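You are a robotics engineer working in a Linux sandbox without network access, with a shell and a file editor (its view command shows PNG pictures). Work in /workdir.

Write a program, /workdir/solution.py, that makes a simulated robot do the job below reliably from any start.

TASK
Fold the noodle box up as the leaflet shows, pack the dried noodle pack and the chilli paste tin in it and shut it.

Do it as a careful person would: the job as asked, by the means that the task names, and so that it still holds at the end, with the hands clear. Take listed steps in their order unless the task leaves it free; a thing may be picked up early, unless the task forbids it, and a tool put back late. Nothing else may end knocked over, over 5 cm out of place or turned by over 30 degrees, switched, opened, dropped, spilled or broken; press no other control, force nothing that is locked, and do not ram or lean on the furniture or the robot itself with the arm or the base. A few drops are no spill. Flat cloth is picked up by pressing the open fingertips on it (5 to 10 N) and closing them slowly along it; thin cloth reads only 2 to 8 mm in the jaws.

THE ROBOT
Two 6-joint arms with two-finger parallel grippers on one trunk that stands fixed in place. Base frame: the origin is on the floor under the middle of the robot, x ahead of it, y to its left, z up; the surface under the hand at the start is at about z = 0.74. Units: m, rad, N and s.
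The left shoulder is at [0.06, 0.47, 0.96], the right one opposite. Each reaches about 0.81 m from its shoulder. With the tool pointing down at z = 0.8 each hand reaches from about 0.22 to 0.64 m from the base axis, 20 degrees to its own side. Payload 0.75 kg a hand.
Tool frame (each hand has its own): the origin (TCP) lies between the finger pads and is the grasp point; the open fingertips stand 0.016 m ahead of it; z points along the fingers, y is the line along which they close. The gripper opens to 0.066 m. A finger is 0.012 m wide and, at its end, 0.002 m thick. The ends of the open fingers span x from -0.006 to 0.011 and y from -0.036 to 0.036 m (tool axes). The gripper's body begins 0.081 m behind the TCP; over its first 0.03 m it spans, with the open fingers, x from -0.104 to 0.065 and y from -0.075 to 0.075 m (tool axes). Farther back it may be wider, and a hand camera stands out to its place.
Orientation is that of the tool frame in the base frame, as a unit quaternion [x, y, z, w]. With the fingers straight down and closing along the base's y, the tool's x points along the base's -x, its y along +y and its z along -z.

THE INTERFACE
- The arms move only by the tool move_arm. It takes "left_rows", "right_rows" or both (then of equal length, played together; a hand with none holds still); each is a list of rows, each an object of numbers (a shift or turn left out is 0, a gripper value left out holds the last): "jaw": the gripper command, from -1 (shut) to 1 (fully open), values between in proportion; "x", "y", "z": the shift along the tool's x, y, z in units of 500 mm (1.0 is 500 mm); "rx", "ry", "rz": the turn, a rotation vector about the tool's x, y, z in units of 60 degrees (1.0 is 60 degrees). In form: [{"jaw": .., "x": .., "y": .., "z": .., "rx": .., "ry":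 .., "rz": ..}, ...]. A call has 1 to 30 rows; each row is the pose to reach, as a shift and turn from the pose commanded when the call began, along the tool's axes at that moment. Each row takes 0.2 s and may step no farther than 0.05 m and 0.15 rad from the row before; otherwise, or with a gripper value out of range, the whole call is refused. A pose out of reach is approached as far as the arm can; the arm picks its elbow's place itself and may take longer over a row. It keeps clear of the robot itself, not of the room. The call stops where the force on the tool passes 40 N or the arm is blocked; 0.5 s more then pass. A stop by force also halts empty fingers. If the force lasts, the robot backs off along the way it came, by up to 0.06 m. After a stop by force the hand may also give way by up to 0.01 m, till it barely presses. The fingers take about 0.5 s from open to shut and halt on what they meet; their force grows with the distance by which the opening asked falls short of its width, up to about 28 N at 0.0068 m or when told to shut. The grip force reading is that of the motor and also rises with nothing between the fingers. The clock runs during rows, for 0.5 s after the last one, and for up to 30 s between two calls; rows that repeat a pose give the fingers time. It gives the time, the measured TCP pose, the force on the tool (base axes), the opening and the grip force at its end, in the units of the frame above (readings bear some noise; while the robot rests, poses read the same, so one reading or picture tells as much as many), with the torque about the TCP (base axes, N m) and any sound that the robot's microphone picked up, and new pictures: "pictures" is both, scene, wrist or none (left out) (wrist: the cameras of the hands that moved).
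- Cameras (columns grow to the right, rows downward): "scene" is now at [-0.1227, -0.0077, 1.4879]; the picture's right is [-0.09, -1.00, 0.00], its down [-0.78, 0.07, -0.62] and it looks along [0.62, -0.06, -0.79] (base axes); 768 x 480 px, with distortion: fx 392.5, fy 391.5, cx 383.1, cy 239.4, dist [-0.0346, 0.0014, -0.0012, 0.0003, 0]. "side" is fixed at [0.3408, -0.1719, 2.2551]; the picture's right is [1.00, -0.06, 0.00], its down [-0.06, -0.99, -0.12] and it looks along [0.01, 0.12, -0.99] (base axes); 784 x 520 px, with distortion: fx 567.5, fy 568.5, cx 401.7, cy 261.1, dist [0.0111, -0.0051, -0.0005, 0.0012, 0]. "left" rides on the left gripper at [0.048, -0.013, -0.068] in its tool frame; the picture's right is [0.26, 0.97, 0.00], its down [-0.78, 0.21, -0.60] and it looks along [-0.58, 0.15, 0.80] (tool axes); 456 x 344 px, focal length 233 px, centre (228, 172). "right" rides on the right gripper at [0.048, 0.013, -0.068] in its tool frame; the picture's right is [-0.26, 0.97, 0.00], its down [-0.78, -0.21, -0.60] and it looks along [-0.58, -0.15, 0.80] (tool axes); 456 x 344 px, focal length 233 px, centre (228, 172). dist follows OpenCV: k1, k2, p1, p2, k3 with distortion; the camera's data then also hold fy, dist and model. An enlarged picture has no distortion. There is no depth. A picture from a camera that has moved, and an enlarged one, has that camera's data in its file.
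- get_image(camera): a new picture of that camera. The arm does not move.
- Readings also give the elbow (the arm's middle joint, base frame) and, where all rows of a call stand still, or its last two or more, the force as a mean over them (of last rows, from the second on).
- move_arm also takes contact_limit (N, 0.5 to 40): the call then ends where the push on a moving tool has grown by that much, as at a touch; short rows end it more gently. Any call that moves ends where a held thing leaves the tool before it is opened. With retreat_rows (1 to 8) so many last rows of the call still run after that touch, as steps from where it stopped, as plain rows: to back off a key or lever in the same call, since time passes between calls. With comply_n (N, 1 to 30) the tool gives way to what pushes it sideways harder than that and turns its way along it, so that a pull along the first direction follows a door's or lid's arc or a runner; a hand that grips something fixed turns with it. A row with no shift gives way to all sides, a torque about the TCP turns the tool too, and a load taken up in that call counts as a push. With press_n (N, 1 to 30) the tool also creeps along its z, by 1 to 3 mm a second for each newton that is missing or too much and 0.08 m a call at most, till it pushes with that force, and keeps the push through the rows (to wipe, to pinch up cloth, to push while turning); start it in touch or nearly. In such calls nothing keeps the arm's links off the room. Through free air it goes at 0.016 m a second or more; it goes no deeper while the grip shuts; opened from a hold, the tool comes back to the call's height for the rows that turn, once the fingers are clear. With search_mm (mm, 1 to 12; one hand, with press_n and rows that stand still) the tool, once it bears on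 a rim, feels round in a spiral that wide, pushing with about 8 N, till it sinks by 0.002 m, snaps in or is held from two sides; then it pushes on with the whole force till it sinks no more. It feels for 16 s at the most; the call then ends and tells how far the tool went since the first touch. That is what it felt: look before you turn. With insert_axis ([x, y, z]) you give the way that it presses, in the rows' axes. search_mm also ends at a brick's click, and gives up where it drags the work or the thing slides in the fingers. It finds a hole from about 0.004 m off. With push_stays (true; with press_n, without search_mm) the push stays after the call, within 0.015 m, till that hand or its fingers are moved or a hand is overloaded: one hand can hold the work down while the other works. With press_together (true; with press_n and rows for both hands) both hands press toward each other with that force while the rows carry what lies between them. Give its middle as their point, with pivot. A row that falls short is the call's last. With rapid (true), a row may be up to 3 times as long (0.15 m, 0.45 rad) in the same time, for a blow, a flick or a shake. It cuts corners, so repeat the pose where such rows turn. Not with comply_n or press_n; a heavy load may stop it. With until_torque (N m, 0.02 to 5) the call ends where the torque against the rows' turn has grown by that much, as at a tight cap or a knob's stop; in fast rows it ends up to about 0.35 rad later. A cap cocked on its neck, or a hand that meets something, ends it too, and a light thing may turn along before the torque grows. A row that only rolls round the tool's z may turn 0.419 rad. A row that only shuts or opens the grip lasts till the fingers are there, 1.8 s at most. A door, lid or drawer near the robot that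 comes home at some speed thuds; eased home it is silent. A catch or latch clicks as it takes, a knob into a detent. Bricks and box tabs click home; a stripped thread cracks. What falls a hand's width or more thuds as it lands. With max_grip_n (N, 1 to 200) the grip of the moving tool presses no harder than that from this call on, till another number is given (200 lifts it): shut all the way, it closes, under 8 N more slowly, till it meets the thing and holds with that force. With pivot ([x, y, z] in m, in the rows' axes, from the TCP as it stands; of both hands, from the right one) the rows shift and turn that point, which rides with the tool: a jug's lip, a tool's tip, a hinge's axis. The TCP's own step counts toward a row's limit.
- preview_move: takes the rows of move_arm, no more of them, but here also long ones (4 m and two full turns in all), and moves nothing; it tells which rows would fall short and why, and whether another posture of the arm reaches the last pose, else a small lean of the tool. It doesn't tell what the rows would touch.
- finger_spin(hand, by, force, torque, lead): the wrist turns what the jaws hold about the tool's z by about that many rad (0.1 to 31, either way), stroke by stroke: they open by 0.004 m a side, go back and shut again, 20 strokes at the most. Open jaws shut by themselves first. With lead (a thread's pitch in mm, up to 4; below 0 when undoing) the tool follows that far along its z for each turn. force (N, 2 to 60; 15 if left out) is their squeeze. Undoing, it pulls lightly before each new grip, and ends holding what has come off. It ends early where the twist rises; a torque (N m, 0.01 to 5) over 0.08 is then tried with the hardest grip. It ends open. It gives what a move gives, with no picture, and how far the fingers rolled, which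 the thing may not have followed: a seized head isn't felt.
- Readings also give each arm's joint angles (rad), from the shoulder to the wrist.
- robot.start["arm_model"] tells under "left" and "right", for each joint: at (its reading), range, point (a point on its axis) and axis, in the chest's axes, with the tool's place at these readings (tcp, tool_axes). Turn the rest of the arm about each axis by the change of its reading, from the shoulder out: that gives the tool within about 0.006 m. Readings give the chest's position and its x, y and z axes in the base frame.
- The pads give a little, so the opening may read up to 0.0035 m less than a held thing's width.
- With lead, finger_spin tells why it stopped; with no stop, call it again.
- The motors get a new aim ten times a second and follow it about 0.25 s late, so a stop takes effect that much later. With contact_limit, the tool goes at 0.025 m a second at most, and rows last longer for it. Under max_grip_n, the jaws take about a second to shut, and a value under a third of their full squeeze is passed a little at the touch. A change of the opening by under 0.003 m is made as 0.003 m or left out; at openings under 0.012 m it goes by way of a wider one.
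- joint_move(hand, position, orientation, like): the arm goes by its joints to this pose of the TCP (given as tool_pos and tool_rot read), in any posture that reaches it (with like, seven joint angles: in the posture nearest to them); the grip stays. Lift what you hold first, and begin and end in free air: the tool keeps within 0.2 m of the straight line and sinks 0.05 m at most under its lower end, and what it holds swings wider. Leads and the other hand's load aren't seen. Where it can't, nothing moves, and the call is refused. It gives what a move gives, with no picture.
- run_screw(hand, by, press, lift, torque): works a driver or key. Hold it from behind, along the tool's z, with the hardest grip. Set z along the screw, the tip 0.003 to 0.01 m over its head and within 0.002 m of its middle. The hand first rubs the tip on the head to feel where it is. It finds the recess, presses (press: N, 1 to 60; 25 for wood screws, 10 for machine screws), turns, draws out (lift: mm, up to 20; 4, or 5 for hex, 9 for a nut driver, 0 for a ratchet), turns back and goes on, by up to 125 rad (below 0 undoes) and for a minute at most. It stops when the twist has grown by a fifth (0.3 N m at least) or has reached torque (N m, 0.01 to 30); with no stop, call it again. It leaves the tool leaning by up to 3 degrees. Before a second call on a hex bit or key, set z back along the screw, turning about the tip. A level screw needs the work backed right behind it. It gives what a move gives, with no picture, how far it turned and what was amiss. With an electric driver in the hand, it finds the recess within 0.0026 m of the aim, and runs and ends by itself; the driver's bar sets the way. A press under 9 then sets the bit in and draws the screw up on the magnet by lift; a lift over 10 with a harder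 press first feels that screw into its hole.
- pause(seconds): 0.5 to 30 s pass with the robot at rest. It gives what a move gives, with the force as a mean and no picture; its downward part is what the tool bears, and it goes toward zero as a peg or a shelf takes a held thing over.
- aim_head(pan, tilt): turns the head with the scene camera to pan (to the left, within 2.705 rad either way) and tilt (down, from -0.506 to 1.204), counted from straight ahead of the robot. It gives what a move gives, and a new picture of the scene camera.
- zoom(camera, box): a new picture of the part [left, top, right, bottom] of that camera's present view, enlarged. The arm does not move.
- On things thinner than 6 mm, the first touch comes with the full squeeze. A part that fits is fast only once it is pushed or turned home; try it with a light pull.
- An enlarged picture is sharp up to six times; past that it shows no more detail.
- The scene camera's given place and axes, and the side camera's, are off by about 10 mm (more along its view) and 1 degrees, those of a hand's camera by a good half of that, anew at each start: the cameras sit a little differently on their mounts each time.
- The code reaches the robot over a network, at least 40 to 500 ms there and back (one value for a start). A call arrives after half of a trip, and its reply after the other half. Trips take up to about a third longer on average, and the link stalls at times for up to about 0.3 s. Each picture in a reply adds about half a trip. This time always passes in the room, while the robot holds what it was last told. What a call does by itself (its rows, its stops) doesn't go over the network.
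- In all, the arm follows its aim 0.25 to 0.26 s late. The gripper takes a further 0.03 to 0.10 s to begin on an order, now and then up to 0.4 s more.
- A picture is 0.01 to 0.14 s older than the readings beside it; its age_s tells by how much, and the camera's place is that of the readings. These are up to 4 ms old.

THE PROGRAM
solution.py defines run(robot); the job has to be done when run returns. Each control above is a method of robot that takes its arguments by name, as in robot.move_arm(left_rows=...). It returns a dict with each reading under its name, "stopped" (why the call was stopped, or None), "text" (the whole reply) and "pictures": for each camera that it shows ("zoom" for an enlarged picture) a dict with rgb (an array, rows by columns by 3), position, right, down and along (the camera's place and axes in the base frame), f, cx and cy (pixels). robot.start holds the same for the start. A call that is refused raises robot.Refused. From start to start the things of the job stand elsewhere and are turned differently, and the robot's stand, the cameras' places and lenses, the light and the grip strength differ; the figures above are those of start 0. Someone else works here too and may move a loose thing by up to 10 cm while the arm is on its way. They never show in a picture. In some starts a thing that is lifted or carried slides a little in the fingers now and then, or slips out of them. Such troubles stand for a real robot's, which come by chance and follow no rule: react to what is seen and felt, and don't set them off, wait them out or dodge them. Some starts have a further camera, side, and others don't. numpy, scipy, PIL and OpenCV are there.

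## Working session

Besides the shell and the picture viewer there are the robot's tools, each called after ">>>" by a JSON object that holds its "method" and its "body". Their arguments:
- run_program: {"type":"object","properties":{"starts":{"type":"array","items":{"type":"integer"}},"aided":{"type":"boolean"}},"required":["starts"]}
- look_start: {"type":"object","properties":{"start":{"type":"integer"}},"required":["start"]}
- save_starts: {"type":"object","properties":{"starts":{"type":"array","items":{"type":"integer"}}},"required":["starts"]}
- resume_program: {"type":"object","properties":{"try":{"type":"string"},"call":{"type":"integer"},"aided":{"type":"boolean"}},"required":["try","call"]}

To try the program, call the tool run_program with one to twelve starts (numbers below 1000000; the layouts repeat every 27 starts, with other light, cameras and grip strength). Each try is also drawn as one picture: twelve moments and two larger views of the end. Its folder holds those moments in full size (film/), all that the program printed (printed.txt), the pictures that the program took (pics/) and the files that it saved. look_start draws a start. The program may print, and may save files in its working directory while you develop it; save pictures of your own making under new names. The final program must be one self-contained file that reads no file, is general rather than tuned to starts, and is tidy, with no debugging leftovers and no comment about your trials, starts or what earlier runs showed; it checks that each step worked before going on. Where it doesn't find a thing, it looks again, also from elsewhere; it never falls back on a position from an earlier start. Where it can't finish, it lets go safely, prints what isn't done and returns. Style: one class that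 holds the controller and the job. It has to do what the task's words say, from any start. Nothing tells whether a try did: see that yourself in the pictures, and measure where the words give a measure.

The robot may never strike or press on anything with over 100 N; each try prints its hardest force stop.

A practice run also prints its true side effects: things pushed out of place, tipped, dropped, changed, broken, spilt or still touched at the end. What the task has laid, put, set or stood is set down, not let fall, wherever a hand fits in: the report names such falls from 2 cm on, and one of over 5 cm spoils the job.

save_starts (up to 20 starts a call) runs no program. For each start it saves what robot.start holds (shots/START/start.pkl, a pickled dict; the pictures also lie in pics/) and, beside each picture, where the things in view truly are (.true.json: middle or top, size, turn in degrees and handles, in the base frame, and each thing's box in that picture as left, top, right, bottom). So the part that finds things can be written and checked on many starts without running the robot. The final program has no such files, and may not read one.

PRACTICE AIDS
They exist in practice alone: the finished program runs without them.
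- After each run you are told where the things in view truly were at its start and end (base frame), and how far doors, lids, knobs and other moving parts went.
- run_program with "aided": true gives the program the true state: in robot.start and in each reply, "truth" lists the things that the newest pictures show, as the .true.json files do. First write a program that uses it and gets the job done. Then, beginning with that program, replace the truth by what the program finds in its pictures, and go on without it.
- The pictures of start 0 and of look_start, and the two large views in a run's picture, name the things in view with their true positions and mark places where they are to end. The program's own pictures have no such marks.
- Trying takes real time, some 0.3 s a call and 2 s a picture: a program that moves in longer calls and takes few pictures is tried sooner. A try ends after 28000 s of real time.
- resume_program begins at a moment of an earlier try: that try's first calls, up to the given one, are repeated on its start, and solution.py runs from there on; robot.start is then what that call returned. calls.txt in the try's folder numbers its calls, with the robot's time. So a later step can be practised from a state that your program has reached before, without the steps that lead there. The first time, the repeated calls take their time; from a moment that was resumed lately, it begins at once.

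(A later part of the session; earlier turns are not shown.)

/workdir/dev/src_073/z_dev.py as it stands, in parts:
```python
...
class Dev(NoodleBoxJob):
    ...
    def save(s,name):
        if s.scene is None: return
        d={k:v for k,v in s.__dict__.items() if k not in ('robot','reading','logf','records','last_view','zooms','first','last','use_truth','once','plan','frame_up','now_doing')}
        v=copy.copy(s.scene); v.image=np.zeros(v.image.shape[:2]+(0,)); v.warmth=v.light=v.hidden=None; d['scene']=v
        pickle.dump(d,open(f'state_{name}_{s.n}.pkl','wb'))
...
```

```bash
cd /workdir && cat src/e_job.py
```

```text
    # ------------------------------------------------------------ placing and holding the box
    def work_place(self, aside):
        """A place of the box, square to the robot and aside mm toward the front hand."""
        ahead = np.clip(self.found_at - 0.045, 0.415, 0.425) - 0.005 * (aside < SIDES_ASIDE)
        return np.array([ahead, aside * MM * self.mirror, np.pi * (self.mirror > 0)])

    def bring_to(self, aside):
        """Slides the box to where both arms reach what is to be done next."""
        goal = self.work_place(aside)
        for _ in range(3):
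            if self.lies_at(goal):
                return
            (self.slide_tray if self.folds['inner'] > 75 else self.drag_blank)(goal)
            self.rest(*HANDS)
            self.observe()
        if not self.lies_at(goal):
            raise RuntimeError('the box does not slide into place')

    def track_to(self, goal, point):
        """The box's places on a way to the goal, in steps of 8 mm for this point of it."""
        change = np.array([*(goal - self.box)[:2], wrap(goal[2] - self.box[2])])
        count = int((np.linalg.norm(change[:2]) + abs(change[2]) * np.linalg.norm(point) * MM) / 0.008) + 2
        return [self.box + change * s for s in np.linspace(0, 1, count + 1)]

    def drag_blank(self, goal):
        """Presses a fingertip of each hand on the flat panels and slides the blank to the goal."""
        spots, axes = {}, {}
        for hand, y in ((self.front_hand, -115 if self.folds['front'] < 15 else -10), (self.back_hand, 165)):
            span = 60 if abs(y) > 50 else 20
            spots[hand] = min(((x, y) for x in range(-span, span + 1, 20)), key=lambda p: abs(self.at(*p)[0] - 0.38))
            out = max(((self.at(*spots[hand], 0, box) - shoulder(hand))[:2] for box in (self.box, goal)),
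                      key=np.linalg.norm)
            heading = np.arctan2(out[1], out[0]) / DEG
            axes[hand] = attitude(heading, np.arcsin(np.clip((np.linalg.norm(out) - 0.51) / 0.216, 0, 0.75)) / DEG, heading)
        self.move({h: [dict(at=self.at(*spots[h], 90), axes=axes[h], gap=0)] for h in HANDS})
        self.check_unmoved()
        self.move({h: [dict(at=self.at(*spots[h], 10)), dict(at=self.at(*spots[h], 2), push=[0, 0, -5], rows=3)]
                   for h in HANDS})
        self.check_unmoved()
        held = {h: self.local(self.pose(h)[0]) for h in HANDS}
        ways, extra = {}, {h: np.zeros(3) for h in HANDS}
        for hand in HANDS:
            track = np.array([self.at(*held[hand], box) for box in self.track_to(goal, (60, 165))])
            ways[hand] = [dict(at=b, push=1.3 * unit(b - a + 1e-9) + [0, 0, -5]) for a, b in zip(track, track[1:])]
        self.move(ways)
        for _ in range(4):
            miss = {h: (self.at(*held[h], goal) - self.pose(h)[0]) * [1, 1, 0] for h in HANDS}
            if max(np.linalg.norm(m) for m in miss.values()) < 0.005:
                break
            for hand in HANDS:
                extra[hand] += 0.8 * miss[hand]
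            self.move({h: [dict(at=self.at(*held[h], goal) + extra[h], rows=3)] for h in HANDS})
        self.box = goal
        self.let_up(*HANDS)

    def wall_grip(self, tilt=0.0, force=0.0, gap=0.0, z=8, **more):
        """A waypoint for the front hand on the rolled wall, the tray tipped by tilt about its front edge."""
        lift = rot_x(tilt * DEG) @ [0, 5, z]
        return self.finger(lift + [0, -62, 0], self.tool(180, -10, 1 + tilt), gap, push=(0, 0, -force), **more)

    def take_wall(self):
        self.move({self.front_hand: [self.wall_grip(gap=40, z=110)]})
        self.check_unmoved()
        self.move({self.front_hand: [self.wall_grip(gap=40, z=30, rows=5), self.wall_grip(gap=26, z=22, rows=2)]})

    def leave_wall(self):
        self.move({self.front_hand: [self.wall_grip(gap=26, z=22, rows=4), self.wall_grip(gap=40, z=120)]})

    def slide_tray(self, goal):
        """Pinches the rolled wall and slides the tray to the goal."""
        hand = self.front_hand
        self.take_wall()
        way = [self.wall_grip(z=22, rows=4)]
        for self.box in self.track_to(goal, (60, 60)):
            way.append(self.wall_grip(z=22))
        self.move({hand: way + [dict(rows=3)]})
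        self.leave_wall()

    def hold_down(self, hand, x, y, gap=OPEN, force=13, lean=42):
        """Pins the blank to the table with both fingertips of a hand."""
        axes = self.tool(270, 0, -lean) if hand == self.back_hand else self.tool(90, 0, lean)
        self.move({hand: [self.finger((x, y, 100), axes, gap)]})
        self.check_unmoved()
        self.move({hand: [self.finger((x, y, 10), axes, gap), self.finger((x, y, 2), axes, gap, push=(0, 0, -4), rows=3)]})
        self.move({hand: [self.finger(self.finger_place(hand), axes, gap, push=(0, 0, -force), rows=3, ease=0)]})
        self.check_unmoved()

    # ------------------------------------------------------------ sides and ears
    def prise(self, edge, out, axes, length, top):
        """Raises a flat flap's edge by the friction of a front-hand finger; returns its next waypoints' maker.

        The soft waist joint alone brings the finger to the edge and pushes, which keeps it level.
        The finger is turned so that its lowest corner leads, which meets the edge square.
        A first nip leaves the edge a little off the table, so that the pad gets below it at the second."""
        hand, edge, out = self.front_hand, np.array([*edge, 0.0]), np.array([*out, 0.0])
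        arm = (self.at(*edge) - shoulder(hand)) * [1, 1, 0]
        across = unit(np.cross(UP, arm)) @ self.frame()
        inward, outside = -np.sign(across @ out), 6 / abs(across @ out)
        before = edge - inward * outside * across
        axes = max((axes @ rot_z(turn * DEG) for turn in (-18, 18)), key=lambda a: abs(a[2, 1]))

        def finger(point, **more):
            return self.finger(point, axes, toward=out[:2], **more)

        def swung(height, lead=1.0, **more):
            turn = rot_z(inward * (outside + lead * LIFT_LEAD) * MM / np.linalg.norm(arm))
            arc = self.frame() @ (height * UP + (np.sqrt(length ** 2 - height ** 2) - length) * out) * MM
            return dict(at=shoulder(hand) + turn @ (start[0] - shoulder(hand)) + arc, axes=turn @ start[1], **more)

        self.move({hand: [finger(before + 100 * UP)]})
        for onward in ([(3, -0.4, 8)], [(h, 1.0, 2) for h in np.linspace(11, top, 8)]):
            self.move({hand: [finger(before + 10 * UP), finger(before + 4 * UP, rows=2),
                              finger(before, push=(0, 0, -3), rows=4)]})
            self.slacken(hand)
            start = self.aim[hand]
            self.move({hand: [dict(rows=3, ease=0), swung(0, rows=10, ease=0), dict(rows=2, ease=0)]})
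            self.move({hand: [swung(1, rows=10, ease=0.05), swung(8, rows=8)]})
            self.move({hand: [swung(height, lead, rows=rows) for height, lead, rows in onward]})
        held_back = -inward * (self.pose(hand)[0] - self.aim[hand][0]) @ self.frame() @ across / MM
        return held_back > 0.25 * LIFT_LEAD, [swung(0.7 * top, 0.3, rows=4), finger(edge + 0.5 * top * UP + 12 * out, rows=4),
                                              finger(edge + 100 * UP + 12 * out)]

    def side_attitude(self, side):
        for lean in range(12, 46):
            axes = self.tool(90, -9 * side, lean)
            if inverse(self.front_hand, self.at(135 * side, -25), axes)[1] < 0.568:
                break
        return axes

    def side_finger(self, side, angle, reach=45.0, **more):
        """A waypoint for the front hand's outer finger, at an angle and a reach from the crease of a side."""
        point = (side * (91 + reach * np.cos(angle * DEG)), -30, 1 + reach * np.sin(angle * DEG) + max(angle - 90, 0) / 30)
        return self.finger(point, self.side_attitude(side), toward=(side, 0), **more)

    def lift_near_side(self):
        """Prises up the edge of the side that faces the robot, so far that it stays off the table."""
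        self.hold_down(self.back_hand, -18, -22, 20, 14)
        clear = self.finger((100, -170, 130), self.side_attitude(1))
        for _ in range(5):
            self.move({self.front_hand: [clear]})
            self.move({self.front_hand: self.prise((153, -30), (1, 0), self.side_attitude(1), 62, 32)[1] + [clear]})
            self.rest(self.front_hand)
            self.observe({'side+': 13})
            if self.folds['side+'] > 7:
                break
        self.let_up(self.back_hand)

    def lift_far_side(self):
        """Pins the far side and swings the blank up by the near one, so that the far crease takes a set."""
        hand = self.back_hand

        def pinch(angle, gap=0.0, z=20, **more):
            point = (182 * np.cos(angle * DEG) - 91, 10, 182 * np.sin(angle * DEG) + z)
            return self.finger(point, self.tool(270, 0, -30), gap, **more)

        self.hold_down(self.front_hand, -126, -20, 10, 11)
        self.move({hand: [pinch(0, 40, 110), pinch(0, 40, rows=5), dict(rows=2), pinch(0, rows=4)]})
        self.move({hand: [pinch(a, rows=2) for a in np.linspace(4, 38, 8)]})
        self.call('pause', seconds=4)
        self.let_up(self.front_hand)
        self.move({hand: [pinch(a, rows=2) for a in np.linspace(32, 0, 7)] + [pinch(0, 30, rows=4), pinch(0, 30, 110)]})
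        self.rest(*HANDS)
        self.observe({'side-': 20, 'side+': 87})

    def fold_side(self, side, furthest):
        """Gets a finger under a lifted side, carries it round its crease to an angle, waits and follows it back."""
        hand, angle, aim = self.front_hand, self.folds[panel('side', side)], furthest - 8
        first = 5 if angle < 45 else angle - 20
        entry = self.side_finger(side, 4, 76) if angle < 45 else self.side_finger(side, first)
        up = [self.side_finger(side, a, np.interp(a, (5, 60), (50, 45)), rows=2) for a in np.arange(first, 61, 11)]
        over = [self.side_finger(side, a, rows=2) for a in np.linspace(72, aim, 6)]
        self.move({hand: [dict(entry, at=entry['at'] + 0.09 * UP), entry, dict(rows=2)]})
        self.move({hand: up + over + [dict(rows=2)]})
        for _ in range(4):
            x, _, z = self.finger_place(hand, toward=(side, 0))
            short = furthest - np.arctan2(z - 1, side * x - 91) / DEG
            if short < 2.5:
                break
            aim += min(0.8 * short, 12)
            self.move({hand: [self.side_finger(side, aim, rows=3), dict(rows=2)]})
        self.call('pause', seconds=10)
        self.move({hand: over[::-1] + [self.side_finger(side, 70, 100)]})

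    def raise_side(self, side):
        """Lifts a side off the table and folds it well past square, so that it springs back to stand upright."""
        name = panel('side', side)
        for _ in range(3):
            self.bring_to(SIDES_ASIDE)
            if self.folds[name] > 7:
                break
            self.lift_near_side() if side > 0 else self.lift_far_side()
        if self.folds[name] <= 7:
            raise RuntimeError('a side stays flat on the table')
        self.hold_down(self.back_hand, 0, 92)
        for side in (side, 1):
            name, furthest = panel('side', side), 145
            for _ in range(3):
                if self.folds[name] > 83:
                    break
                self.fold_side(side, furthest)
                self.rest(self.front_hand)
                self.observe({name: 87})
                furthest = min(furthest + np.clip(1.5 * (88 - self.folds[name]), 0, 12) * (self.folds[name] > 60), 165)
            if self.folds[name] < 78:
                raise RuntimeError('a side does not stand up')
        self.let_up(self.back_hand)
        self.rest(self.back_hand)

    def fold_ear(self, hand, side, end, furthest):
        """Pinches an ear from above and turns it round its crease, past square, so that it stays folded in."""
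        radius, first = 29 if end < 0 else 22, self.folds[panel('front ear' if end < 0 else 'back ear', side)]

        def pinch(angle, gap=0, z=44, aside=0.0, **more):
            tip = self.at(side * (91 + aside - radius * np.sin(angle * DEG)),
                          end * (58.8 + radius * np.cos(angle * DEG)), z)
            axes = self.within_reach(hand, tip, self.tool(180 + end * side * (angle - 90)))
            return dict(at=tip, axes=axes, gap=gap, **more)

        aside, wide = 44 / np.tan(self.folds[panel('side', side)] * DEG), 44 if first < 30 else 26
        self.move({hand: [pinch(first, wide, 105, aside + 2), pinch(first, wide, aside=aside + 2, rows=4),
                          pinch(first, aside=aside, rows=4)]})
        self.move({hand: [pinch(first, rows=2)] + [pinch(a) for a in np.linspace(first, furthest, 14)[1:]]})
        self.call('pause', seconds=6)
        self.move({hand: [pinch(a) for a in np.linspace(furthest, 85, 7)[1:]] +
                   [pinch(85, 24, rows=4), pinch(85, 24, 105, rows=4)]})

    def fold_ears(self, end):
        """Folds in the two ears at the front (end -1) or at the back (+1) while the other hand holds the blank."""
        hand, holder = (self.front_hand, self.back_hand)[::-end]
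        self.bring_to(SIDES_ASIDE if end < 0 else 0)
        self.hold_down(holder, 0, -92 * end)
        for side in (1, -1):
            name = panel('front ear' if end < 0 else 'back ear', side)
            for furthest in (149, 156, 160):
                if self.folds[name] > 76:
                    break
                self.fold_ear(hand, side, end, furthest)
                self.rest(hand)
                self.observe({name: 86})
            if self.folds[name] < 68:
                raise RuntimeError('an ear does not stay folded in')
        self.let_up(holder)
        self.rest(holder)

    # ------------------------------------------------------------ the front wall
    def raise_front(self, x=-5):
        """Prises the inner wall, breaks the wall top's crease so that it will roll over, and pulls the front wall up."""
        hand = self.front_hand

        def chain(wall, top, inner, along):
            angles = np.cumsum([wall, top, inner]) * DEG
            return np.array([x, -61.2 - np.cos(angles) @ [62, 8, along], 1 + np.sin(angles) @ [62, 8, along]])

        def bend(wall, top, inner, below, lean, force, gap=OPEN):
            return self.finger(chain(wall, top, inner, 60.5 - below), self.tool(180, -10, lean), gap, (0, -1),
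                               push=(0, force, -force / 5), rows=4)

        def pinch(wall, slope, lean, force=0.0, gap=0, **more):
            return self.finger(chain(wall, slope - wall, 0, 28) + 2 * UP, self.tool(180, -10, lean), gap,
                               push=(0, 0, -force), **more)

        bends = [(7, 9, 9, 1, 2, 2.5), (8, 12, 12, 2, -4, 2.6), (7, 17, 16, 3, -8, 2.8), (6, 30, 16, 4, -10, 2.2),
                 (5, 45, 16, 7, -10, 1.6, 55), (3, 60, 15, 11, -10, 1.5, 40), (2, 75, 14, 15, -10, 1.5, 24)]
        edge = chain(self.folds['front'], self.folds['top'], self.folds['inner'], 60.5)
< truncated lines 266-444 >
...axes = self.pose(self.back_hand)
        if self.local(tip)[2] < 150:
            self.move({self.back_hand: [dict(at=tip - 0.04 * axes[:, 2], push=[0, 0, 0], rows=4), self.on_lid(45, 0, 230)]})

    def is_shut(self):
        """Looks at the lid with no hand on it: it either hides the noodles or has sprung open."""
        if self.spot_near(self.look_at(self.at(0, 0), 0.13), PACK, self.box) is not None:
            self.observe({'back': 55, 'lid': 50} if self.folds['back'] > 80 else None)
            return False
        self.folds.update(UPRIGHT_BACK)
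        self.observe({'lid': 89})
        return self.folds['lid'] > 84

    def shut(self):
        """Tucks the tongue in, presses the lid home and sees that it stays so."""
        if self.folds['back'] > 80 and self.is_shut():
            return
        if self.folds['back'] > 80 or self.tuck_tongue():
            self.folds.update(tongue=84)
            self.press_lid()
        self.leave_lid()
        self.rest(*HANDS)
        self.call('pause', seconds=8)
        if not self.is_shut():
            raise RuntimeError('the lid does not stay shut')

    # ------------------------------------------------------------ the goods
    def views_of_table(self):
        """Ever more laborious looks at the table: ahead, to either side, and down on the box from each hand."""
        yield self.look_round()
        yield from [self.turn_head(pan, tilt) for pan, tilt in ((0.6, 0.85), (-0.6, 0.85), self.gaze)]
        for hand in HANDS:
            tip = np.array([self.box[0] - 0.03, self.box[1] + 0.05 * SIDE[hand], TABLE_Z + 0.22])
            self.move({hand: [dict(at=tip, axes=self.within_reach(hand, tip, attitude(0, 0, 90 * SIDE[hand]))), dict(rows=2)]})
            view = self.hand_view(hand)
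            self.rest(hand)
            yield view

    def find_item(self, item):
        """Looks for an item on the table and in the box; returns its (x, y, turn)."""
        z = TABLE_Z + (item.size[2] - item.patch[2] / 2) * MM
        for view in self.views_of_table():
            place = spot_item(view, item, z, (0.15, 0.66, -0.7, 0.7), self.white[view.hand])
            if place is not None:
                return place
        raise RuntimeError(f'the {item.name} is nowhere to be seen')

    def spot_near(self, view, item, place, lifted=0.0):
        """Where a view shows the item near this place, or None."""
        area = (place[0] - 0.13, place[0] + 0.13, place[1] - 0.13, place[1] + 0.13)
        return spot_item(view, item, TABLE_Z + lifted + (item.size[2] - 1) * MM, area, self.white[view.hand])

    def hand_for(self, place):
        return self.front_hand if self.in_box(place) else 'left' if place[1] > self.box[1] else 'right'

    def in_box(self, place):
        x, y, _ = self.local(on_table(place))
        return self.folds['inner'] > 75 and abs(x) < 88 and -57 < y < 75

    def lies_on_lid(self, place):
        x, y, _ = self.local(on_table(place))
        return self.folds['inner'] > 75 and abs(x) < 88 and 75 <= y < 200

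    def leans_on_box(self, item, place):
        reach = np.array([91, 61]) + item.size[1] / 2 + 5
        return not self.in_box(place) and any((abs(self.local(p)[:2]) < reach).all() for p in spine(item, place))

    def choose_grip(self, item, place, goals, rim=0.0):
        """The least awkward grip that serves at the item's place and at one of the goals (x, y, turn) behind a rim.

        Returns the hand's attitudes there and the goal, or None."""
        def best(places, grip, lowest, obstacles):
            options = []
            for x, y, turn in places:
                tip, axes = on_table((x, y), GRIP_HEIGHT), rot_z(turn) @ grip
                cost = max(self.strain(hand, tip + lift * UP, axes) for lift in (0, 0.1))
                clear = (HAND_BODY @ axes[2]).min() / MM + GRIP_HEIGHT > lowest and not in_open_hand((obstacles - tip) @ axes)
                options.append((cost if clear else np.inf, axes, (x, y, turn)))
            return min(options, key=lambda option: option[0])

        hand, edges, grips = self.hand_for(place), edge_points(self.panel_poses()), []
        for lean in range(0, 41, 4):
            for spin in (0, 180):
                take = best([place + [0, 0, turn * DEG] for turn in item.turns], attitude(0, lean, spin), 10,
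                            edges[:0] if self.lies_on_lid(place) else edges[edges[:, 2] > TABLE_Z + 0.03])
                put = best(goals, attitude(0, lean, spin), rim + 6, edges[:0])
                grips.append((take[0] + put[0] + 0.03 * lean, take[1], put[1], put[2]))
        cost, *grip = min(grips, key=lambda option: option[0])
        return grip if np.isfinite(cost) else None

    def pick_up(self, hand, item, place, goals, rim):
        """Homes in on the item with the hand's camera and grips it; returns the attitude and place to set it down."""
        for looks in range(5):
            grip = self.choose_grip(item, place, goals, rim)
            if not grip or self.hand_for(place) != hand:
                raise RuntimeError(f'the {item.name} is out of reach')
            tip, axes = on_table(place, GRIP_HEIGHT), grip[0]
            high = tip + 0.19 * UP
            self.move({hand: [dict(at=high, axes=self.within_reach(hand, high, axes))] * (looks == 0) +
                       [dict(at=tip - 0.075 * axes[:, 2], axes=axes, gap=OPEN), dict(rows=3)]})
            aimed, place = place, self.spot_near(self.hand_view(hand), item, place)
            if place is None:
                raise RuntimeError(f'the {item.name} is not where it was seen')
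            turn = wrap(2 * (place[2] - aimed[2])) / 2
            if np.linalg.norm((place - aimed)[:2]) < 0.008 and abs(turn) < 8 * DEG:
                break
        tip, axes, extra = on_table(place, GRIP_HEIGHT), rot_z(turn) @ axes, np.zeros(3)
        for height in (0.03, 0.024):
            self.move({hand: [dict(at=tip + extra - height * axes[:, 2], axes=axes, rows=3), dict(rows=2)]})
            extra += 0.7 * (tip - height * axes[:, 2] - self.pose(hand)[0])
        seen = self.spot_near(self.hand_view(hand), item, place)
        if seen is None or np.linalg.norm((seen - place)[:2]) > 0.012:
            raise RuntimeError(f'the {item.name} is not where it was seen')
        self.move({hand: [dict(at=tip + extra, rows=4), dict(rows=2)]})
        self.move({hand: [dict(gap=0, rows=6)]}, max_grip_n=15)
        if min(abs(self.opening(hand) - side) for side in item.size[1:]) > 5:
            raise RuntimeError(f'the fingers missed the {item.name}')
        return grip[1:]

    def carry(self, item, place, goals, rim=0.0):
        """Carries an item to one of the goals, low over the table or over the rim of the box, and sets it down."""
        hand = self.hand_for(place)
        axes, goal = self.pick_up(hand, item, place, goals, rim)
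        width, down = self.opening(hand), on_table(goal, GRIP_HEIGHT + 2 * (rim > 0))
        entry = down + self.frame() @ [0, *item.entry] * MM if rim else down + 0.018 * UP
        over, height, across = np.array([*entry[:2], down[2] + (rim + 30) * MM]), rim + 38, []
        if hand == self.back_hand and (rim or self.lies_on_lid(place)):
            height = (self.card_corners()[:, 2].max() - TABLE_Z) / MM + 40
            across = [dict(at=self.at(0, 170, height), axes=axes), dict(at=self.at(0, 50, 150))] if rim else []
        try:
            self.move({hand: [dict(self.rise(hand, 25), rows=3), self.rise(hand, height)] + across +
                       [dict(at=over, axes=axes), dict(rows=2)]}, carrying=True)
            if self.opening(hand) < width - 10:
                raise RuntimeError(f'the {item.name} has slipped')
            tip = self.pose(hand)[0]
            held = self.spot_near(self.hand_view(hand), item, tip, tip[2] - TABLE_Z - GRIP_HEIGHT * MM)
            slid = np.zeros(3) if held is None else np.clip(held - tip, -0.02, 0.02)
            extra = (0.7 * (over - tip) - slid) * [1, 1, 0]
            self.move({hand: [dict(at=over + extra), dict(at=entry + extra, rows=6),
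                              dict(at=[*(down + extra)[:2], entry[2]], rows=4),
                              dict(at=down + extra, push=[0, 0, -2], rows=6), dict(rows=2)]}, carrying=True)
        except RuntimeError:
            if self.opening(hand) > width - 10:
                self.set_down(hand)
            raise
        self.move({hand: [dict(gap=width + 7, rows=3), dict(at=down + extra + 0.025 * UP, push=[0, 0, 0], rows=3),
                          dict(at=over)] + across[::-1]}, max_grip_n=200)
        self.rest(hand)

    def set_down(self, hand):
        """Lowers what a hand still holds until it meets whatever is below it."""
        with suppress(RuntimeError):
            self.move({hand: [dict(at=on_table(self.pose(hand)[0], GRIP_HEIGHT))]}, carrying=True, contact_limit=12)

    def draw_out(self, item, place):
        """Presses the fingertips on an item that the hand has no room to grip, and slides it off the stand or the box."""
        hand, top = self.hand_for(place), on_table(place, item.size[2])
        heading = 0 if place[0] < 0.28 else 90 * SIDE[hand]
        out = rot_z(heading * DEG)[:, 0]
        axes = min((attitude(heading, -30, spin) for spin in (heading, heading + 180)),
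                   key=lambda axes: self.strain(hand, top, axes))
        self.move({hand: [dict(at=top - 0.15 * axes[:, 2], axes=axes, gap=12), dict(at=top - 0.012 * axes[:, 2]),
                          dict(at=top, push=-5 * UP, rows=4), dict(at=top + 0.11 * out, push=2 * out - 5 * UP, rows=14)]})
        self.let_up(hand)
        self.rest(hand)

    def in_the_way(self, item, place):
        """Whether an item at this place would meet the sliding blank, or the hand that works on the lid's end."""
        hull = cv2.convexHull(np.array(OUTLINE, np.float32))
        boxes = self.track_to(self.work_place(SIDES_ASIDE), (0, 100))[::3]
        boxes += [self.work_place(aside) for aside in range(-70, SIDES_ASIDE + 30, 20)]
        return any(cv2.pointPolygonTest(hull, tuple(((point - self.at(0, 0, 0, box)) @ self.frame(box) / MM)[:2]), True)
                   > -0.7 * item.size[1] - 12 for box in boxes for point in spine(item, place))

    def put_aside(self, item, place):
        """Moves an item to free table beside the box."""
        spots = [(x, y * SIDE[self.hand_for(place)], 0) for y in (0.44, 0.48, 0.52) for x in (0.42, 0.46)]
        x, y, _ = next((spot for spot in spots if not self.in_the_way(item, spot)), spots[-1])
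        goals = [(x, y, turn * DEG) for turn in item.turns]
        if self.choose_grip(item, place, goals):
            self.carry(item, place, goals)
        else:
            self.draw_out(item, place)

    def clear_work_place(self):
        """Moves the goods aside where they lie on the blank or in the way of the work."""
        self.observe()
        for item in (PACK, TIN):
            place = self.find_item(item)
            if self.in_the_way(item, place):
                self.put_aside(item, place)
                if self.in_the_way(item, self.find_item(item)):
                    raise RuntimeError(f'the {item.name} is still in the way')
        self.observe()

    def places_in_box(self, item):
        """The noodles go along the back and the tin in front of them, unless they have slipped to the front."""
        x, y = item.place
        if item is TIN and self.local(on_table(self.find_item(PACK)))[1] < 0:
            y = PACK.place[1]
        return [(*self.at(x, y)[:2], self.box[2] + heading * DEG) for heading in item.headings]

    def free_box(self, item):
        """Takes an item away that has slipped onto the lid, which tips the tray up, or against a wall."""
        place = self.find_item(item)
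        if self.lies_on_lid(place):
            self.put_aside(item, place)
        elif self.leans_on_box(item, place):
            self.draw_out(item, place)
        else:
            return
        self.observe({'back': 43, 'lid': 0})

    def pack(self, item):
        """Lays an item in the box. One that has slipped into it is set right if the fingers fit round it."""
        self.free_box(item)
        self.bring_to(PACKING_ASIDE)
        goals, place = self.places_in_box(item), self.find_item(item)
        for _ in range(3):
            if not self.in_box(place) and not self.choose_grip(item, place, goals, RIM):
                self.put_aside(item, place)
                place = self.find_item(item)
        self.check_unmoved()
        try:
            self.carry(item, place, goals, RIM)
        except RuntimeError:
            if not self.in_box(place):
                raise
            self.withdraw()
        self.observe()
        if not self.in_box(self.find_item(item)):
            raise RuntimeError(f'the {item.name} does not lie in the box')

    # ------------------------------------------------------------ the job
    def stages(self):
        """The steps in order: what each is called, what it does and which creases it moves."""
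        return [('finding the blank', self.calibrate, ()),
                ('clearing the work place', self.clear_work_place, ()),
                ('standing the near side up', lambda: self.raise_side(1), ('side+',)),
                ('standing the far side up', lambda: self.raise_side(-1), ('side+', 'side-')),
                ('folding in the front ears', lambda: self.fold_ears(-1), ('front ear+', 'front ear-')),
                ('folding in the back ears', lambda: self.fold_ears(1), ('back ear+', 'back ear-')),
                ('rolling the front wall over', self.fold_front, ('front', 'top', 'inner')),
                ('raising the back wall and the lid', self.raise_lid, ('back', 'lid', 'tongue')),
                ('packing the noodles', lambda: self.pack(PACK), ('back', 'lid')),
                ('packing the tin', lambda: self.pack(TIN), ('back', 'lid')),
                ('shutting the lid', self.shut, ())]

    def recover(self, creases):
        """Takes the hands away after a step has gone wrong, and looks how things stand."""
        for _ in range(3):
            try:
                self.withdraw()
                if self.found_at:
                    self.observe({name: self.folds[name] for name in creases})
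                return
            except (RuntimeError, ValueError) as trouble:
                print('While drawing back:', trouble)

    def run(self):
        stages = self.stages()
        for index, (name, stage, creases) in enumerate(stages):
            for _ in range(4):
                try:
                    stage()
                    break
                except (RuntimeError, ValueError) as trouble:
                    print(f'While {name}: {trouble}')
                    self.recover(creases)
            else:
                print('Not done:', ', '.join(name for name, *_ in stages[index:]))
                return
        print('The box is folded, packed and shut.')


def run(robot):
    NoodleBoxJob(robot).run()
```

```bash
cd /workdir && ls runs/074_start192/pics/*.png | tail -40; tail -60 runs/074_start192/calls.txt | cut -c1-200
```

```text
runs/074_start192/pics/242_zoom.png
runs/074_start192/pics/244_zoom.png
runs/074_start192/pics/249_zoom.png
runs/074_start192/pics/251_zoom.png
runs/074_start192/pics/254_zoom.png
runs/074_start192/pics/261_zoom.png
runs/074_start192/pics/268_zoom.png
runs/074_start192/pics/272_zoom.png
runs/074_start192/pics/275_zoom.png
runs/074_start192/pics/301_zoom.png
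runs/074_start192/pics/315_zoom.png
runs/074_start192/pics/319_zoom.png
runs/074_start192/pics/332_zoom.png
runs/074_start192/pics/342_zoom.png
runs/074_start192/pics/346_scene.png
runs/074_start192/pics/348_zoom.png
runs/074_start192/pics/353_zoom.png
runs/074_start192/pics/354_scene.png
runs/074_start192/pics/355_zoom.png
runs/074_start192/pics/357_left.png
runs/074_start192/pics/360_left.png
runs/074_start192/pics/365_zoom.png
runs/074_start192/pics/366_scene.png
runs/074_start192/pics/367_scene.png
runs/074_start192/pics/368_zoom.png
runs/074_start192/pics/370_left.png
runs/074_start192/pics/373_left.png
runs/074_start192/pics/378_zoom.png
runs/074_start192/pics/379_scene.png
runs/074_start192/pics/380_scene.png
runs/074_start192/pics/381_zoom.png
runs/074_start192/pics/383_left.png
runs/074_start192/pics/386_left.png
runs/074_start192/pics/391_zoom.png
runs/074_start192/pics/392_scene.png
runs/074_start192/pics/393_scene.png
runs/074_start192/pics/394_zoom.png
runs/074_start192/pics/396_left.png
runs/074_start192/pics/399_left.png
runs/074_start192/pics/404_zoom.png
301 683.1 s move_arm
302 683.2 s get_image
303 686.6 s move_arm
304 686.7 s zoom
305 689.7 s move_arm
306 693.1 s move_arm
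307 695.4 s move_arm
308 698.6 s move_arm
309 698.6 s zoom
310 699.7 s get_image
311 699.9 s zoom
312 705.1 s move_arm
313 705.2 s get_image
314 706.8 s move_arm
315 708.3 s move_arm
316 708.4 s get_image
317 709.6 s move_arm
318 711.7 s move_arm
319 713.3 s move_arm
320 714.6 s joint_move
321 714.6 s zoom
322 715.8 s get_image
323 715.9 s get_image
324 716.2 s zoom
325 721.6 s move_arm
326 721.7 s get_image
327 723.3 s move_arm
328 724.8 s move_arm
329 724.9 s get_image
330 726.1 s move_arm
331 728.2 s move_arm
332 729.8 s move_arm
333 731.1 s joint_move
334 731.1 s zoom
335 732.6 s get_image
336 732.8 s get_image
337 733.1 s zoom
338 738.5 s move_arm
339 738.5 s get_image
340 740.1 s move_arm
341 741.6 s move_arm
342 741.7 s get_image
343 742.9 s move_arm
344 745.0 s move_arm
345 746.6 s move_arm
346 747.9 s joint_move
347 747.9 s zoom
348 749.3 s get_image
349 749.5 s get_image
350 749.7 s zoom
351 755.4 s move_arm
352 755.4 s get_image
353 757.0 s move_arm
354 758.6 s move_arm
355 758.6 s get_image
356 759.8 s move_arm
357 762.0 s move_arm
358 763.5 s move_arm
359 764.8 s joint_move
360 764.9 s zoom
```

```bash
cd /workdir && python3 -c "
from PIL import Image
ims=[Image.open(f'runs/074_start192/pics/{n}_left.png') for n in (357,360,370,373,396,399)]
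w,h=ims[0].size
m=Image.new('RGB',(w*2*2//2*1,h*3))
m=Image.new('RGB',(w*2,h*3))
for i,im in enumerate(ims): m.paste(im,((i%2)*w,(i//2)*h))
m.save('tmp/m192.png')
"; sed -n 262,450p src/e_job.py
```

```text
        bends = [(7, 9, 9, 1, 2, 2.5), (8, 12, 12, 2, -4, 2.6), (7, 17, 16, 3, -8, 2.8), (6, 30, 16, 4, -10, 2.2),
                 (5, 45, 16, 7, -10, 1.6, 55), (3, 60, 15, 11, -10, 1.5, 40), (2, 75, 14, 15, -10, 1.5, 24)]
        edge = chain(self.folds['front'], self.folds['top'], self.folds['inner'], 60.5)
        if edge[2] > 10:                      # it stands off the table already, so the finger slips under it
            self.move({hand: [self.finger(edge + [0, y, z], self.tool(180, -10, 2), OPEN, (0, -1), rows=3)
                              for y, z in ((-15, 80), (-15, -8), (2, -8))]})
            bends = [way for way in bends if chain(*way[:3], 60.5)[1] > edge[1] + 2] or bends[-1:]
        else:
            lifted, way_out = self.prise((x - 5, -191.7), (0, -1), self.tool(180, -10, 9), 100, 20)
            if not lifted:
                self.move({hand: way_out})
                return
        for way in bends:
            self.move({hand: [bend(*way)]})
        self.move({hand: [bend(0, 65, 10, 30, -10, 1, 24), pinch(0, 84, -4, 1, rows=4), dict(rows=2)]})
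        self.call('pause', seconds=6)
        self.move({hand: [pinch(a, np.interp(a, (0, 50), (86, 112)), np.interp(a, (0, 50), (-4, -18)), rows=2)
                          for a in np.linspace(10, 80, 8)]})
        self.call('pause', seconds=8)
        self.move({hand: [pinch(65, 104, -12, rows=3), pinch(48, 95, -4, rows=3), pinch(48, 95, -4, gap=30, rows=4),
                          self.finger((x, -105, 135), self.tool(180, -10, 0), 30)]})

    def roll_front(self):
        """Sweeps the inner wall over with one finger while the other stands the front wall up; squeezes till it clicks."""
        hand = self.front_hand

        def jaws(outer, inner, **more):
            span = np.subtract(inner, outer)
            return self.finger((0, *outer), self.tool(180, -10, np.arctan2(span[1], span[0]) / DEG),
                               np.linalg.norm(span), (0, -1), **more)

        def rolled(top, inner, lean, force):
            angles = np.array([top, top + inner]) * DEG
            point = np.array([np.sin(angles) @ [8, 50] - 59.2, 63 + np.cos(angles) @ [8, 50]])
            return jaws((-61, point[1] - (point[0] + 61) * np.tan(lean * DEG)), point, push=(0, 0, -force), rows=4)

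        def closed(gap, z, force=0.0):
            return self.finger((0, -62, z), self.tool(180, -10, 0), gap, (0, -1), push=(0, 1.5, -force), rows=4)

        if self.folds['front'] <= 80:         # a wall that stays up keeps the tabs that have clicked
            self.clicks = 0
        self.move({hand: [jaws((-186, 110), (-136, 141)), jaws((-188, 45), (-138, 76)), dict(rows=2)]})
        for y in (-110, -75, -61):
            self.move({hand: [jaws((y, 45), (y + 50, 76), rows=5)]})
        self.move({hand: [rolled(*way) for way in ((78, 14, 24, 1), (92, 18, 18, 1.5), (101, 30, 12, 2), (102, 45, 5, 2),
                                                  (101, 57, 0, 1.5))]})
        self.call('pause', seconds=6)
        try:
            self.move({hand: [closed(23, 17, 2), closed(18, 17, 2)]})
            for gap in (9.5, 8.5, 10.5, 9):
                for way in ([closed(14, 19), closed(gap, 19)], [closed(gap, 5, 8), dict(rows=3)], [closed(0, 6, 2)]):
                    if self.clicks < 2:
                        self.move({hand: way})
        finally:
            self.folds.update(LOCKED if self.clicks >= 2 else SPRUNG_BACK)
        self.move({hand: [dict(push=[0, 0, 0], rows=3), self.wall_grip(gap=26, z=12, rows=4), dict(rows=2),
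                          self.wall_grip(gap=30, z=130)]})

    def fold_front(self):
        """Stands the front wall up and rolls it over the ears until its tabs sit in the floor."""
        self.bring_to(0)
        self.hold_down(self.back_hand, 0, 45, 30, 13, 45)
        for _ in range(6):
            if self.folds['front'] > 80 and self.clicks >= 2:
                break
            if self.folds['front'] < 20:
                self.raise_front()
                expected = {'front': 43, 'top': 38, 'inner': 5}
            else:
                self.roll_front()
                expected = {name: self.folds[name] for name in SPRUNG_BACK}
            self.rest(self.front_hand)
            self.observe(expected)
        if self.folds['front'] <= 80:
            raise RuntimeError('the front wall does not lock')
        self.folds.update(LOCKED)
        self.let_up(self.back_hand)
        self.rest(self.back_hand)

    # ------------------------------------------------------------ the lid
    def tongue_grip(self, wall, slope, gap=0.0, back=0.0, **more):
        """A waypoint for the back hand's outer finger behind the tongue."""
        angles = np.array([wall, slope]) * DEG
        point = (0, 61.2 + np.cos(angles) @ [181, 9] + back, 3 + np.sin(angles) @ [181, 9])
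        return self.finger(point, self.tool(180, 0, slope - 90), gap, (0, 1), **more)

    def get_under(self, outside, under):
        """Tips the tray by its front wall, so that the back hand can slip a finger under the lid's end."""
        front, hand = self.front_hand, self.back_hand
        self.move({hand: [dict(outside, at=outside['at'] + 0.08 * UP), outside]})
        self.move({front: [self.wall_grip(6.5, rows=8), dict(rows=2)]})
        self.move({hand: [dict(under, rows=6), dict(rows=2)]})
        self.move({front: [self.wall_grip(rows=6), self.wall_grip(force=8, rows=3)]})

    def fold_tongue(self):
        """Pinches the tongue and turns it well past square."""
        hand = self.back_hand
        self.get_under(self.tongue_grip(0, 45, 56, 40), self.tongue_grip(0, 45, 56))
        self.move({hand: [self.tongue_grip(0, 45, rows=6), dict(rows=2)]})
        self.move({hand: [self.tongue_grip(0, a, rows=2) for a in np.linspace(54, 120, 9)]})
        self.call('pause', seconds=7)
        self.move({hand: [self.tongue_grip(0, a, rows=2) for a in (105, 90, 75)] +
                   [self.tongue_grip(0, 75, 20, 8, rows=3), dict(rows=2), self.tongue_grip(30, 75, 20, 35)]})

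    def raise_back(self, x=52):
        """Gets a finger under the lid beside the tongue, stands the back wall up and lets it spring back open."""
        hand = self.back_hand

        def under(angle, radius, **more):
            point = (x, 61.2 + radius * np.cos(angle * DEG), 6 + (radius - 5) * np.sin(angle * DEG))
            return self.finger(point, self.tool(180, 0, np.interp(angle, (10, 70), (-45, -25))), 60, (0, 1), **more)

        self.get_under(under(0, 215), under(0, 168))
        self.move({hand: [under(a, 166, rows=2) for a in np.linspace(5, 95, 9)]})
        self.call('pause', seconds=6)
        self.move({hand: [under(a, 166, rows=2) for a in (80, 65, 50, 42)] + [under(46, 230)]})

    def raise_lid(self):
        """Bends the tongue and raises the back wall with the lid, while the front hand holds the tray."""
        self.bring_to(0)
        self.take_wall()
        self.move({self.front_hand: [self.wall_grip(gap=26, rows=2), self.wall_grip(rows=4)]})
        for step, expected, least in ((self.fold_tongue, {'tongue': 67}, 50), (self.raise_back, {'back': 43}, 25)):
            name, = expected
            for _ in range(3):
                if self.folds[name] > least:
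                    break
                step()
                self.rest(self.back_hand)
                self.observe(expected)
            if self.folds[name] <= least:
                raise RuntimeError(f'the crease of the {name} takes no set')
        self.move({self.front_hand: [self.wall_grip(rows=3), self.wall_grip(gap=26, rows=3)]})
        self.leave_wall()
        self.rest(self.front_hand)

    def on_lid(self, wall, lid, radius, **more):
        """A waypoint for the back hand's fingertips on the outside of the lid."""
        angles = np.array([wall, wall + lid, wall + lid - 90]) * DEG
        point = (0, 61.2 + np.cos(angles) @ [64.2, radius, 2.5], 1 + np.sin(angles) @ [64.2, radius, 2.5])
        return self.finger(point, self.tool(180, 0, -50), 10, (0, 1), **more)

    def guide(self, y, z, force=0.0, **more):
        """A waypoint at which one finger backs the front wall and the other stands over the slot's outer rim."""
        axes, gap = self.frame() @ rot_z(8.5 * DEG) @ self.frame().T @ self.tool(270, 24, 16), 30
        corner = axes @ [5.5, np.sign(axes[2, 1]) * gap / 2, 0] * MM
        return dict(at=self.at(0, y, z) - corner, axes=axes, gap=gap, push=self.frame() @ [0, force, 0], **more)

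    def tuck_tongue(self):
        """One hand brings the lid down while the other steers the tongue into its slot; returns whether it went in."""
        if self.folds['back'] <= 25:
            self.raise_lid()
        self.bring_to(PACKING_ASIDE)
        front, back, wall, lid = self.front_hand, self.back_hand, self.folds['back'], self.folds['lid']
        self.move({front: [self.guide(-100, 130)], back: [self.on_lid(wall - 13, lid, 185)]})
        self.check_unmoved()
        self.move({front: [self.guide(-80, 58), self.guide(-63, 58, rows=4)]})
        self.move({back: [self.on_lid(wall - 13, lid, np.interp(wall + lid, (75, 100), (105, 65)))]})
        self.move({back: [self.on_lid(min(a - lid, 90), max(a - 90, lid), np.interp(a, (45, 75, 100, 160), (100, 88, 60, 82)),
                                      push=(0, 0, np.interp(a, (110, 160), (0, -2))), rows=3)
                          for a in np.linspace(wall + lid, 160, 11)]})
        self.folds.update(UPRIGHT_BACK)
        self.observe({'lid': 70})
        self.move({front: [self.guide(-80, 58, rows=2), self.guide(-80, 73, rows=2), self.guide(-70, 73, rows=2),
                           self.guide(-58, 68, 0.8, rows=5), dict(rows=2)], back: [dict(rows=4)]})
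        self.move({back: [self.on_lid(90, a, 83, push=(0, 0, -3), rows=3) for a in (75, 79, 83, 87)]})
        self.move({front: [self.guide(-90, 68, rows=4), self.guide(-130, 110)]})
        return self.local(self.pose(back)[0])[2] < RIM + 15

    def press_lid(self):
        """Presses the lid home over its tongue, and takes first the back hand and then the front hand away."""
        def press(y, z, force=0.0, **more):
            return self.finger((12, y, z), self.tool(180, 0, 75), 0, push=(0, 0, -force), **more)

        self.move({self.front_hand: [press(-130, 110)]})
        self.observe({'lid': 88})
        self.move({self.front_hand: [press(-38, 95), press(-38, 78, rows=3), press(-38, 70, 8, rows=5), dict(rows=3)]})
        self.leave_lid()
        self.move({self.front_hand: [press(-38, 74, rows=3), press(-42, 90, rows=3), press(-130, 110)]})

    def leave_lid(self):
        tip, axes = self.pose(self.back_hand)
        if self.local(tip)[2] < 150:
            self.move({self.back_hand: [dict(at=tip - 0.04 * axes[:, 2], push=[0, 0, 0], rows=4), self.on_lid(45, 0, 230)]})

    def is_shut(self):
        """Looks at the lid with no hand on it: it either hides the noodles or has sprung open."""
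        if self.spot_near(self.look_at(self.at(0, 0), 0.13), PACK, self.box) is not None:
```

View /workdir/tmp/m192.png

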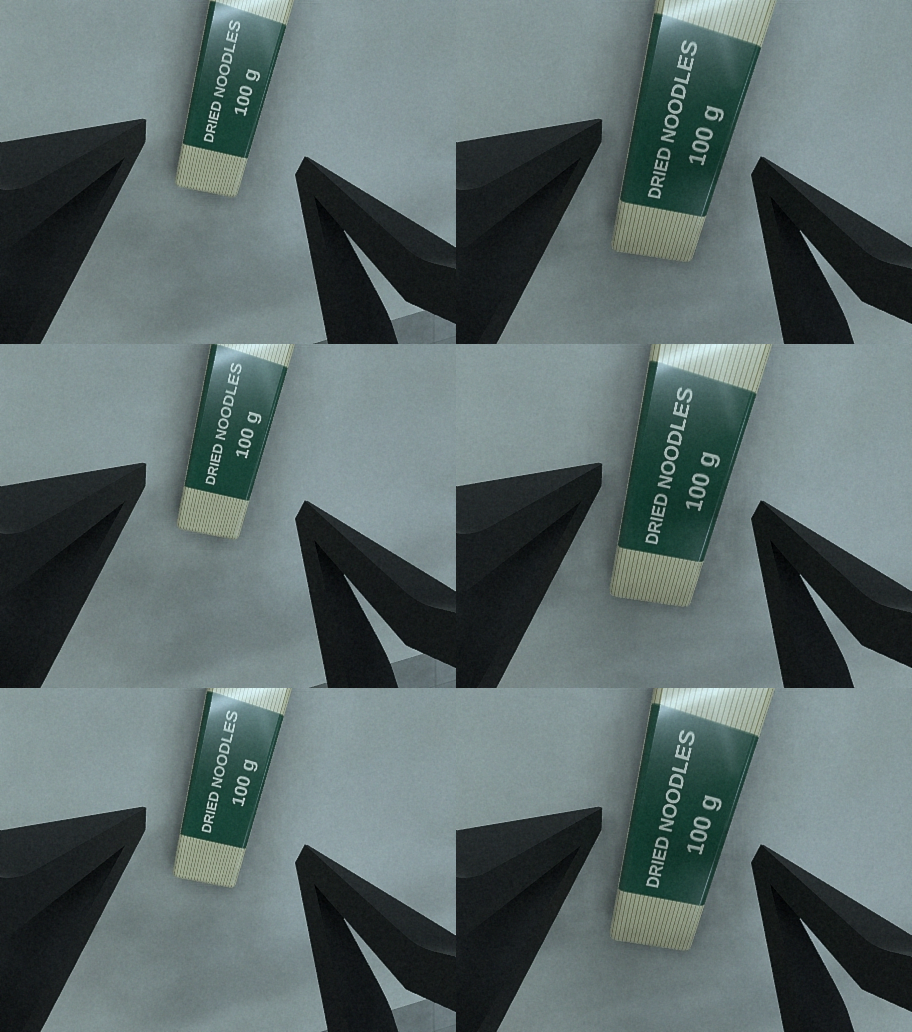

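```bash
cd /workdir && cat src/a_model.py | sed -n 1,120p; cat src/d_track.py
```

```text
"""Folds a flat noodle box with two arms, packs the noodles and the tin in it and shuts it."""
import re
from contextlib import suppress
from types import SimpleNamespace

import cv2
import numpy as np
from scipy.ndimage import map_coordinates
from scipy.optimize import least_squares
from scipy.spatial.transform import Rotation

DEG = np.pi / 180
MM = 0.001
UP = np.array([0.0, 0.0, 1.0])
TABLE_Z = 0.74
HANDS = ('left', 'right')
SIDE = {'left': 1, 'right': -1}
OPEN = 66.0                                   # mm between the open fingers
LIFT_LEAD = 19.0                              # mm that the soft arm aims beyond a flap's edge

# ---------------------------------------------------------------- the arms
TIP = np.array([0.0025, 0.0, 0.016])          # fingertips in the tool frame
WRIST_TO_TIP = TIP + [0.0, 0.0, 0.1997]
UPPER_ARM, FOREARM = np.hypot(0.06, 0.3), 0.3
STIFFNESS = np.array([46.0, 260.0, 230.0, 12.0, 60.0, 10.0])        # N m / rad
FRICTION = np.array([1.4, 13.0, 8.0, 3.5, 4.0, 3.5]) * 1e-3         # rad of dead band
SAG = np.array([0.0, 0.040, 0.020, 0.06, 0.035, 0.0])               # rad per metre of lever
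HAND_BODY = MM * np.array([(x, y, -92) for x in (-24, 24) for y in (-76, 76)] +
                          [(-104, -26, -110), (-104, 26, -110), (65, -25, -88), (65, 25, -88)])
STAND = (0.195, 0.845)                        # the robot's stand lies behind this x and below this z
# how far off the joints' zeros, the hand camera's mount and the shoulder's seat may be (rad, m)
ARM_SPREAD = np.r_[0.015, 0.012, 0.012, 0.04, 0.03, 0.03, [0.005] * 3, [0.009] * 3, 0.004, 0.004, 0.002, 0.007, 0.007, 0.001]
HEAD_SPREAD = np.r_[[0.01] * 3, [0.02] * 3]


def rot(axis, angle):
    """Rotation matrix about a unit axis."""
    x, y, z = axis
    k = np.array([[0, -z, y], [z, 0, -x], [-y, x, 0]], float)
    return np.eye(3) + np.sin(angle) * k + (1 - np.cos(angle)) * k @ k


def rot_x(angle):
    return rot((1, 0, 0), angle)


def rot_y(angle):
    return rot((0, 1, 0), angle)


def rot_z(angle):
    return rot((0, 0, 1), angle)


def from_vector(vector):
    angle = np.linalg.norm(vector)
    return rot(np.asarray(vector) / angle, angle) if angle > 1e-12 else np.eye(3)


def to_vector(matrix):
    return Rotation.from_matrix(matrix).as_rotvec()


def unit(vector):
    vector = np.asarray(vector, float)
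    return vector / np.linalg.norm(vector, axis=-1, keepdims=True)


def shifted(origin, axes, error):
    """A pose moved by the first three numbers of error and turned by the last three."""
    return origin + error[:3], from_vector(error[3:]) @ axes


def wrap(angle):
    return (angle + np.pi) % (2 * np.pi) - np.pi


def attitude(heading, tilt, spin):
    """Tool pointing down, leant by tilt so that it points toward heading; its -x faces spin (degrees)."""
    across = (np.sin(heading * DEG), -np.cos(heading * DEG), 0)
    return rot(across, tilt * DEG) @ rot_z(spin * DEG) @ np.diag([-1.0, 1.0, -1.0])


def on_table(place, height=0.0):
    """The point that lies height mm over the table at this place."""
    return np.array([place[0], place[1], TABLE_Z + height * MM])


def in_open_hand(points):
    """Whether any of these points (tool axes, from the fingertips) lies in the wedge that the open fingers sweep."""
    x, y, z = points.T / MM
    return np.any((z < 0) & (abs(x) < 10 - 0.15 * z) & (abs(y) < np.minimum(37 - 0.4 * z, 80)))


def shoulder(hand):
    return np.array([0.06, 0.47 * SIDE[hand], 0.96])


def forward(hand, q):
    """Fingertip position, tool axes and position Jacobian at these joint angles."""
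    m = -SIDE[hand]
    waist = rot_z(m * q[0])
    upper = waist @ rot_y(q[1])
    elbow = shoulder(hand) + upper @ [0.06, 0, 0.3]
    fore = upper @ rot_y(q[2] - np.pi / 2)
    wrist = elbow + fore[:, 0] * FOREARM
    rolled = fore @ rot_x(m * q[3])
    bent = rolled @ rot_y(q[4])
    axes = bent @ rot_x(m * q[5]) @ rot_y(np.pi / 2)
    tip = wrist + axes @ WRIST_TO_TIP
    joints = np.array([m * UP, waist[:, 1], waist[:, 1], m * fore[:, 0], rolled[:, 1], m * bent[:, 0]])
    points = np.array([shoulder(hand), shoulder(hand), elbow, wrist, wrist, wrist])
    return tip, axes, np.cross(joints, tip - points).T


def inverse(hand, tip, axes):
    """Joint angles (elbow up, wrist bent down) for a fingertip pose, and the stretch of the arm."""
    m = -SIDE[hand]
    d = tip - axes @ WRIST_TO_TIP - shoulder(hand)
    out, stretch = np.hypot(d[0], d[1]), np.linalg.norm(d)

    # ------------------------------------------------------------ following the box
    def panel_poses(self, box=None):
        return {name: (self.frame(box) @ turn, self.at(*shift, box)) for name, (turn, shift) in panel_frames(self.folds).items()}

    def card_corners(self):
        return np.vstack([corners_of(name, *pose) for name, pose in self.panel_poses().items()])

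    def search_box(self, turned):
        """Looks for the box as it is folded now, anywhere and turned by up to so many degrees; returns the match."""
        eye, shapes = self.scene.origin, {}
        for yaw in self.box[2] + np.arange(-turned, turned, 4) * DEG:
            rays = [corners_of(name, *pose) - eye for name, pose in self.panel_poses([*self.box[:2], yaw]).items()]
            shapes[wrap(yaw)] = [(eye + ray * (TABLE_Z - eye[2]) / ray[:, 2:])[:, :2] - self.box[:2] for ray in rays]
        self.box, match = search_card(self.scene, shapes)
        return match

    def fit_rims(self, view, names, reach):
        """Fits the box's place and the named creases to rims within reach pixels; returns the share of rims met."""
        def nudge(step):
            self.box = self.box + step[:3] * [MM, MM, 0.01]
            self.folds.update({name: self.folds[name] + turn for name, turn in zip(names, step[3:])})
            return project(view, edge_points(self.panel_poses()))

        units = np.eye(3 + len(names))
        for radius in np.maximum(reach * np.array([1, 0.6, 0.3, 0]), 4):
            edges = card_edges(view, self.panel_poses())
            found, good = find_rims(view, edges.pixels, edges.normal, radius)
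            good &= edges.rim
            if good.sum() < 25:
                return 0.0
            slopes = np.array([((nudge(step) - nudge(-step)) * edges.normal).sum(1) for step in units]).T[good]
            misses = ((found - edges.pixels) * edges.normal).sum(1)[good]
            best = least_squares(lambda step: np.r_[slopes @ step - misses, 0.3 * step], 0 * units[0], loss='cauchy',
                                 f_scale=radius / 4).x
            nudge(best)
        return np.sum(np.abs(slopes @ best - misses) < 1 + edges.scale) / edges.rim.sum()

    def fit_fold(self, view, name, expected):
        """Turns a crease of the model to the angle at which the card's edges show best."""
        def score(angle):
            self.folds[name] = angle
            return edge_evidence(view, card_edges(view, self.panel_poses())).sum() - min(abs(angle - expected) / 20, 2)

        least = 60 if name == 'lid' and self.folds['back'] > 80 else -3       # only a lowered lid keeps the back upright
        best = max([self.folds[name], *np.arange(least, 110 if 'ear' in name else 97, 1.5)], key=score)
        self.folds[name] = max(best + np.arange(-1, 1.1, 0.5), key=score)

    def measure(self, view, expected):
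        """Fits the model to a view; returns the share of its rims that are there."""
        self.folds.update(expected)
        self.fit_rims(view, expected, 28)
        for name, angle in expected.items():
            self.fit_fold(view, name, angle)
        return self.fit_rims(view, expected, 7)

    def observe(self, expected=None):
        """Measures the box's place, and the angles of the creases for which an expected angle is given."""
        before = self.box, dict(self.folds)
        if not expected:
            expected = {name: self.folds[name] for name in ('back', 'lid') if 5 < self.folds['back'] < 80}
        for _ in range(3):
            self.folds.update(expected)
            if self.measure(self.look_at(self.card_corners(), 0.04), expected) > 0.6:
                return
            self.box, self.folds = before[0], {**before[1], **expected}
            self.look_round()
            self.search_box(48)
        self.box, self.folds = before
        raise RuntimeError('the box does not look as it should')

    def check_unmoved(self):
        before = self.box
        self.observe()
        if not self.lies_at(before):
            raise RuntimeError('the box has been moved')

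    def lies_at(self, place):
        return np.linalg.norm((self.box - place)[:2]) < 0.012 and abs(wrap(self.box[2] - place[2])) < 5 * DEG
```

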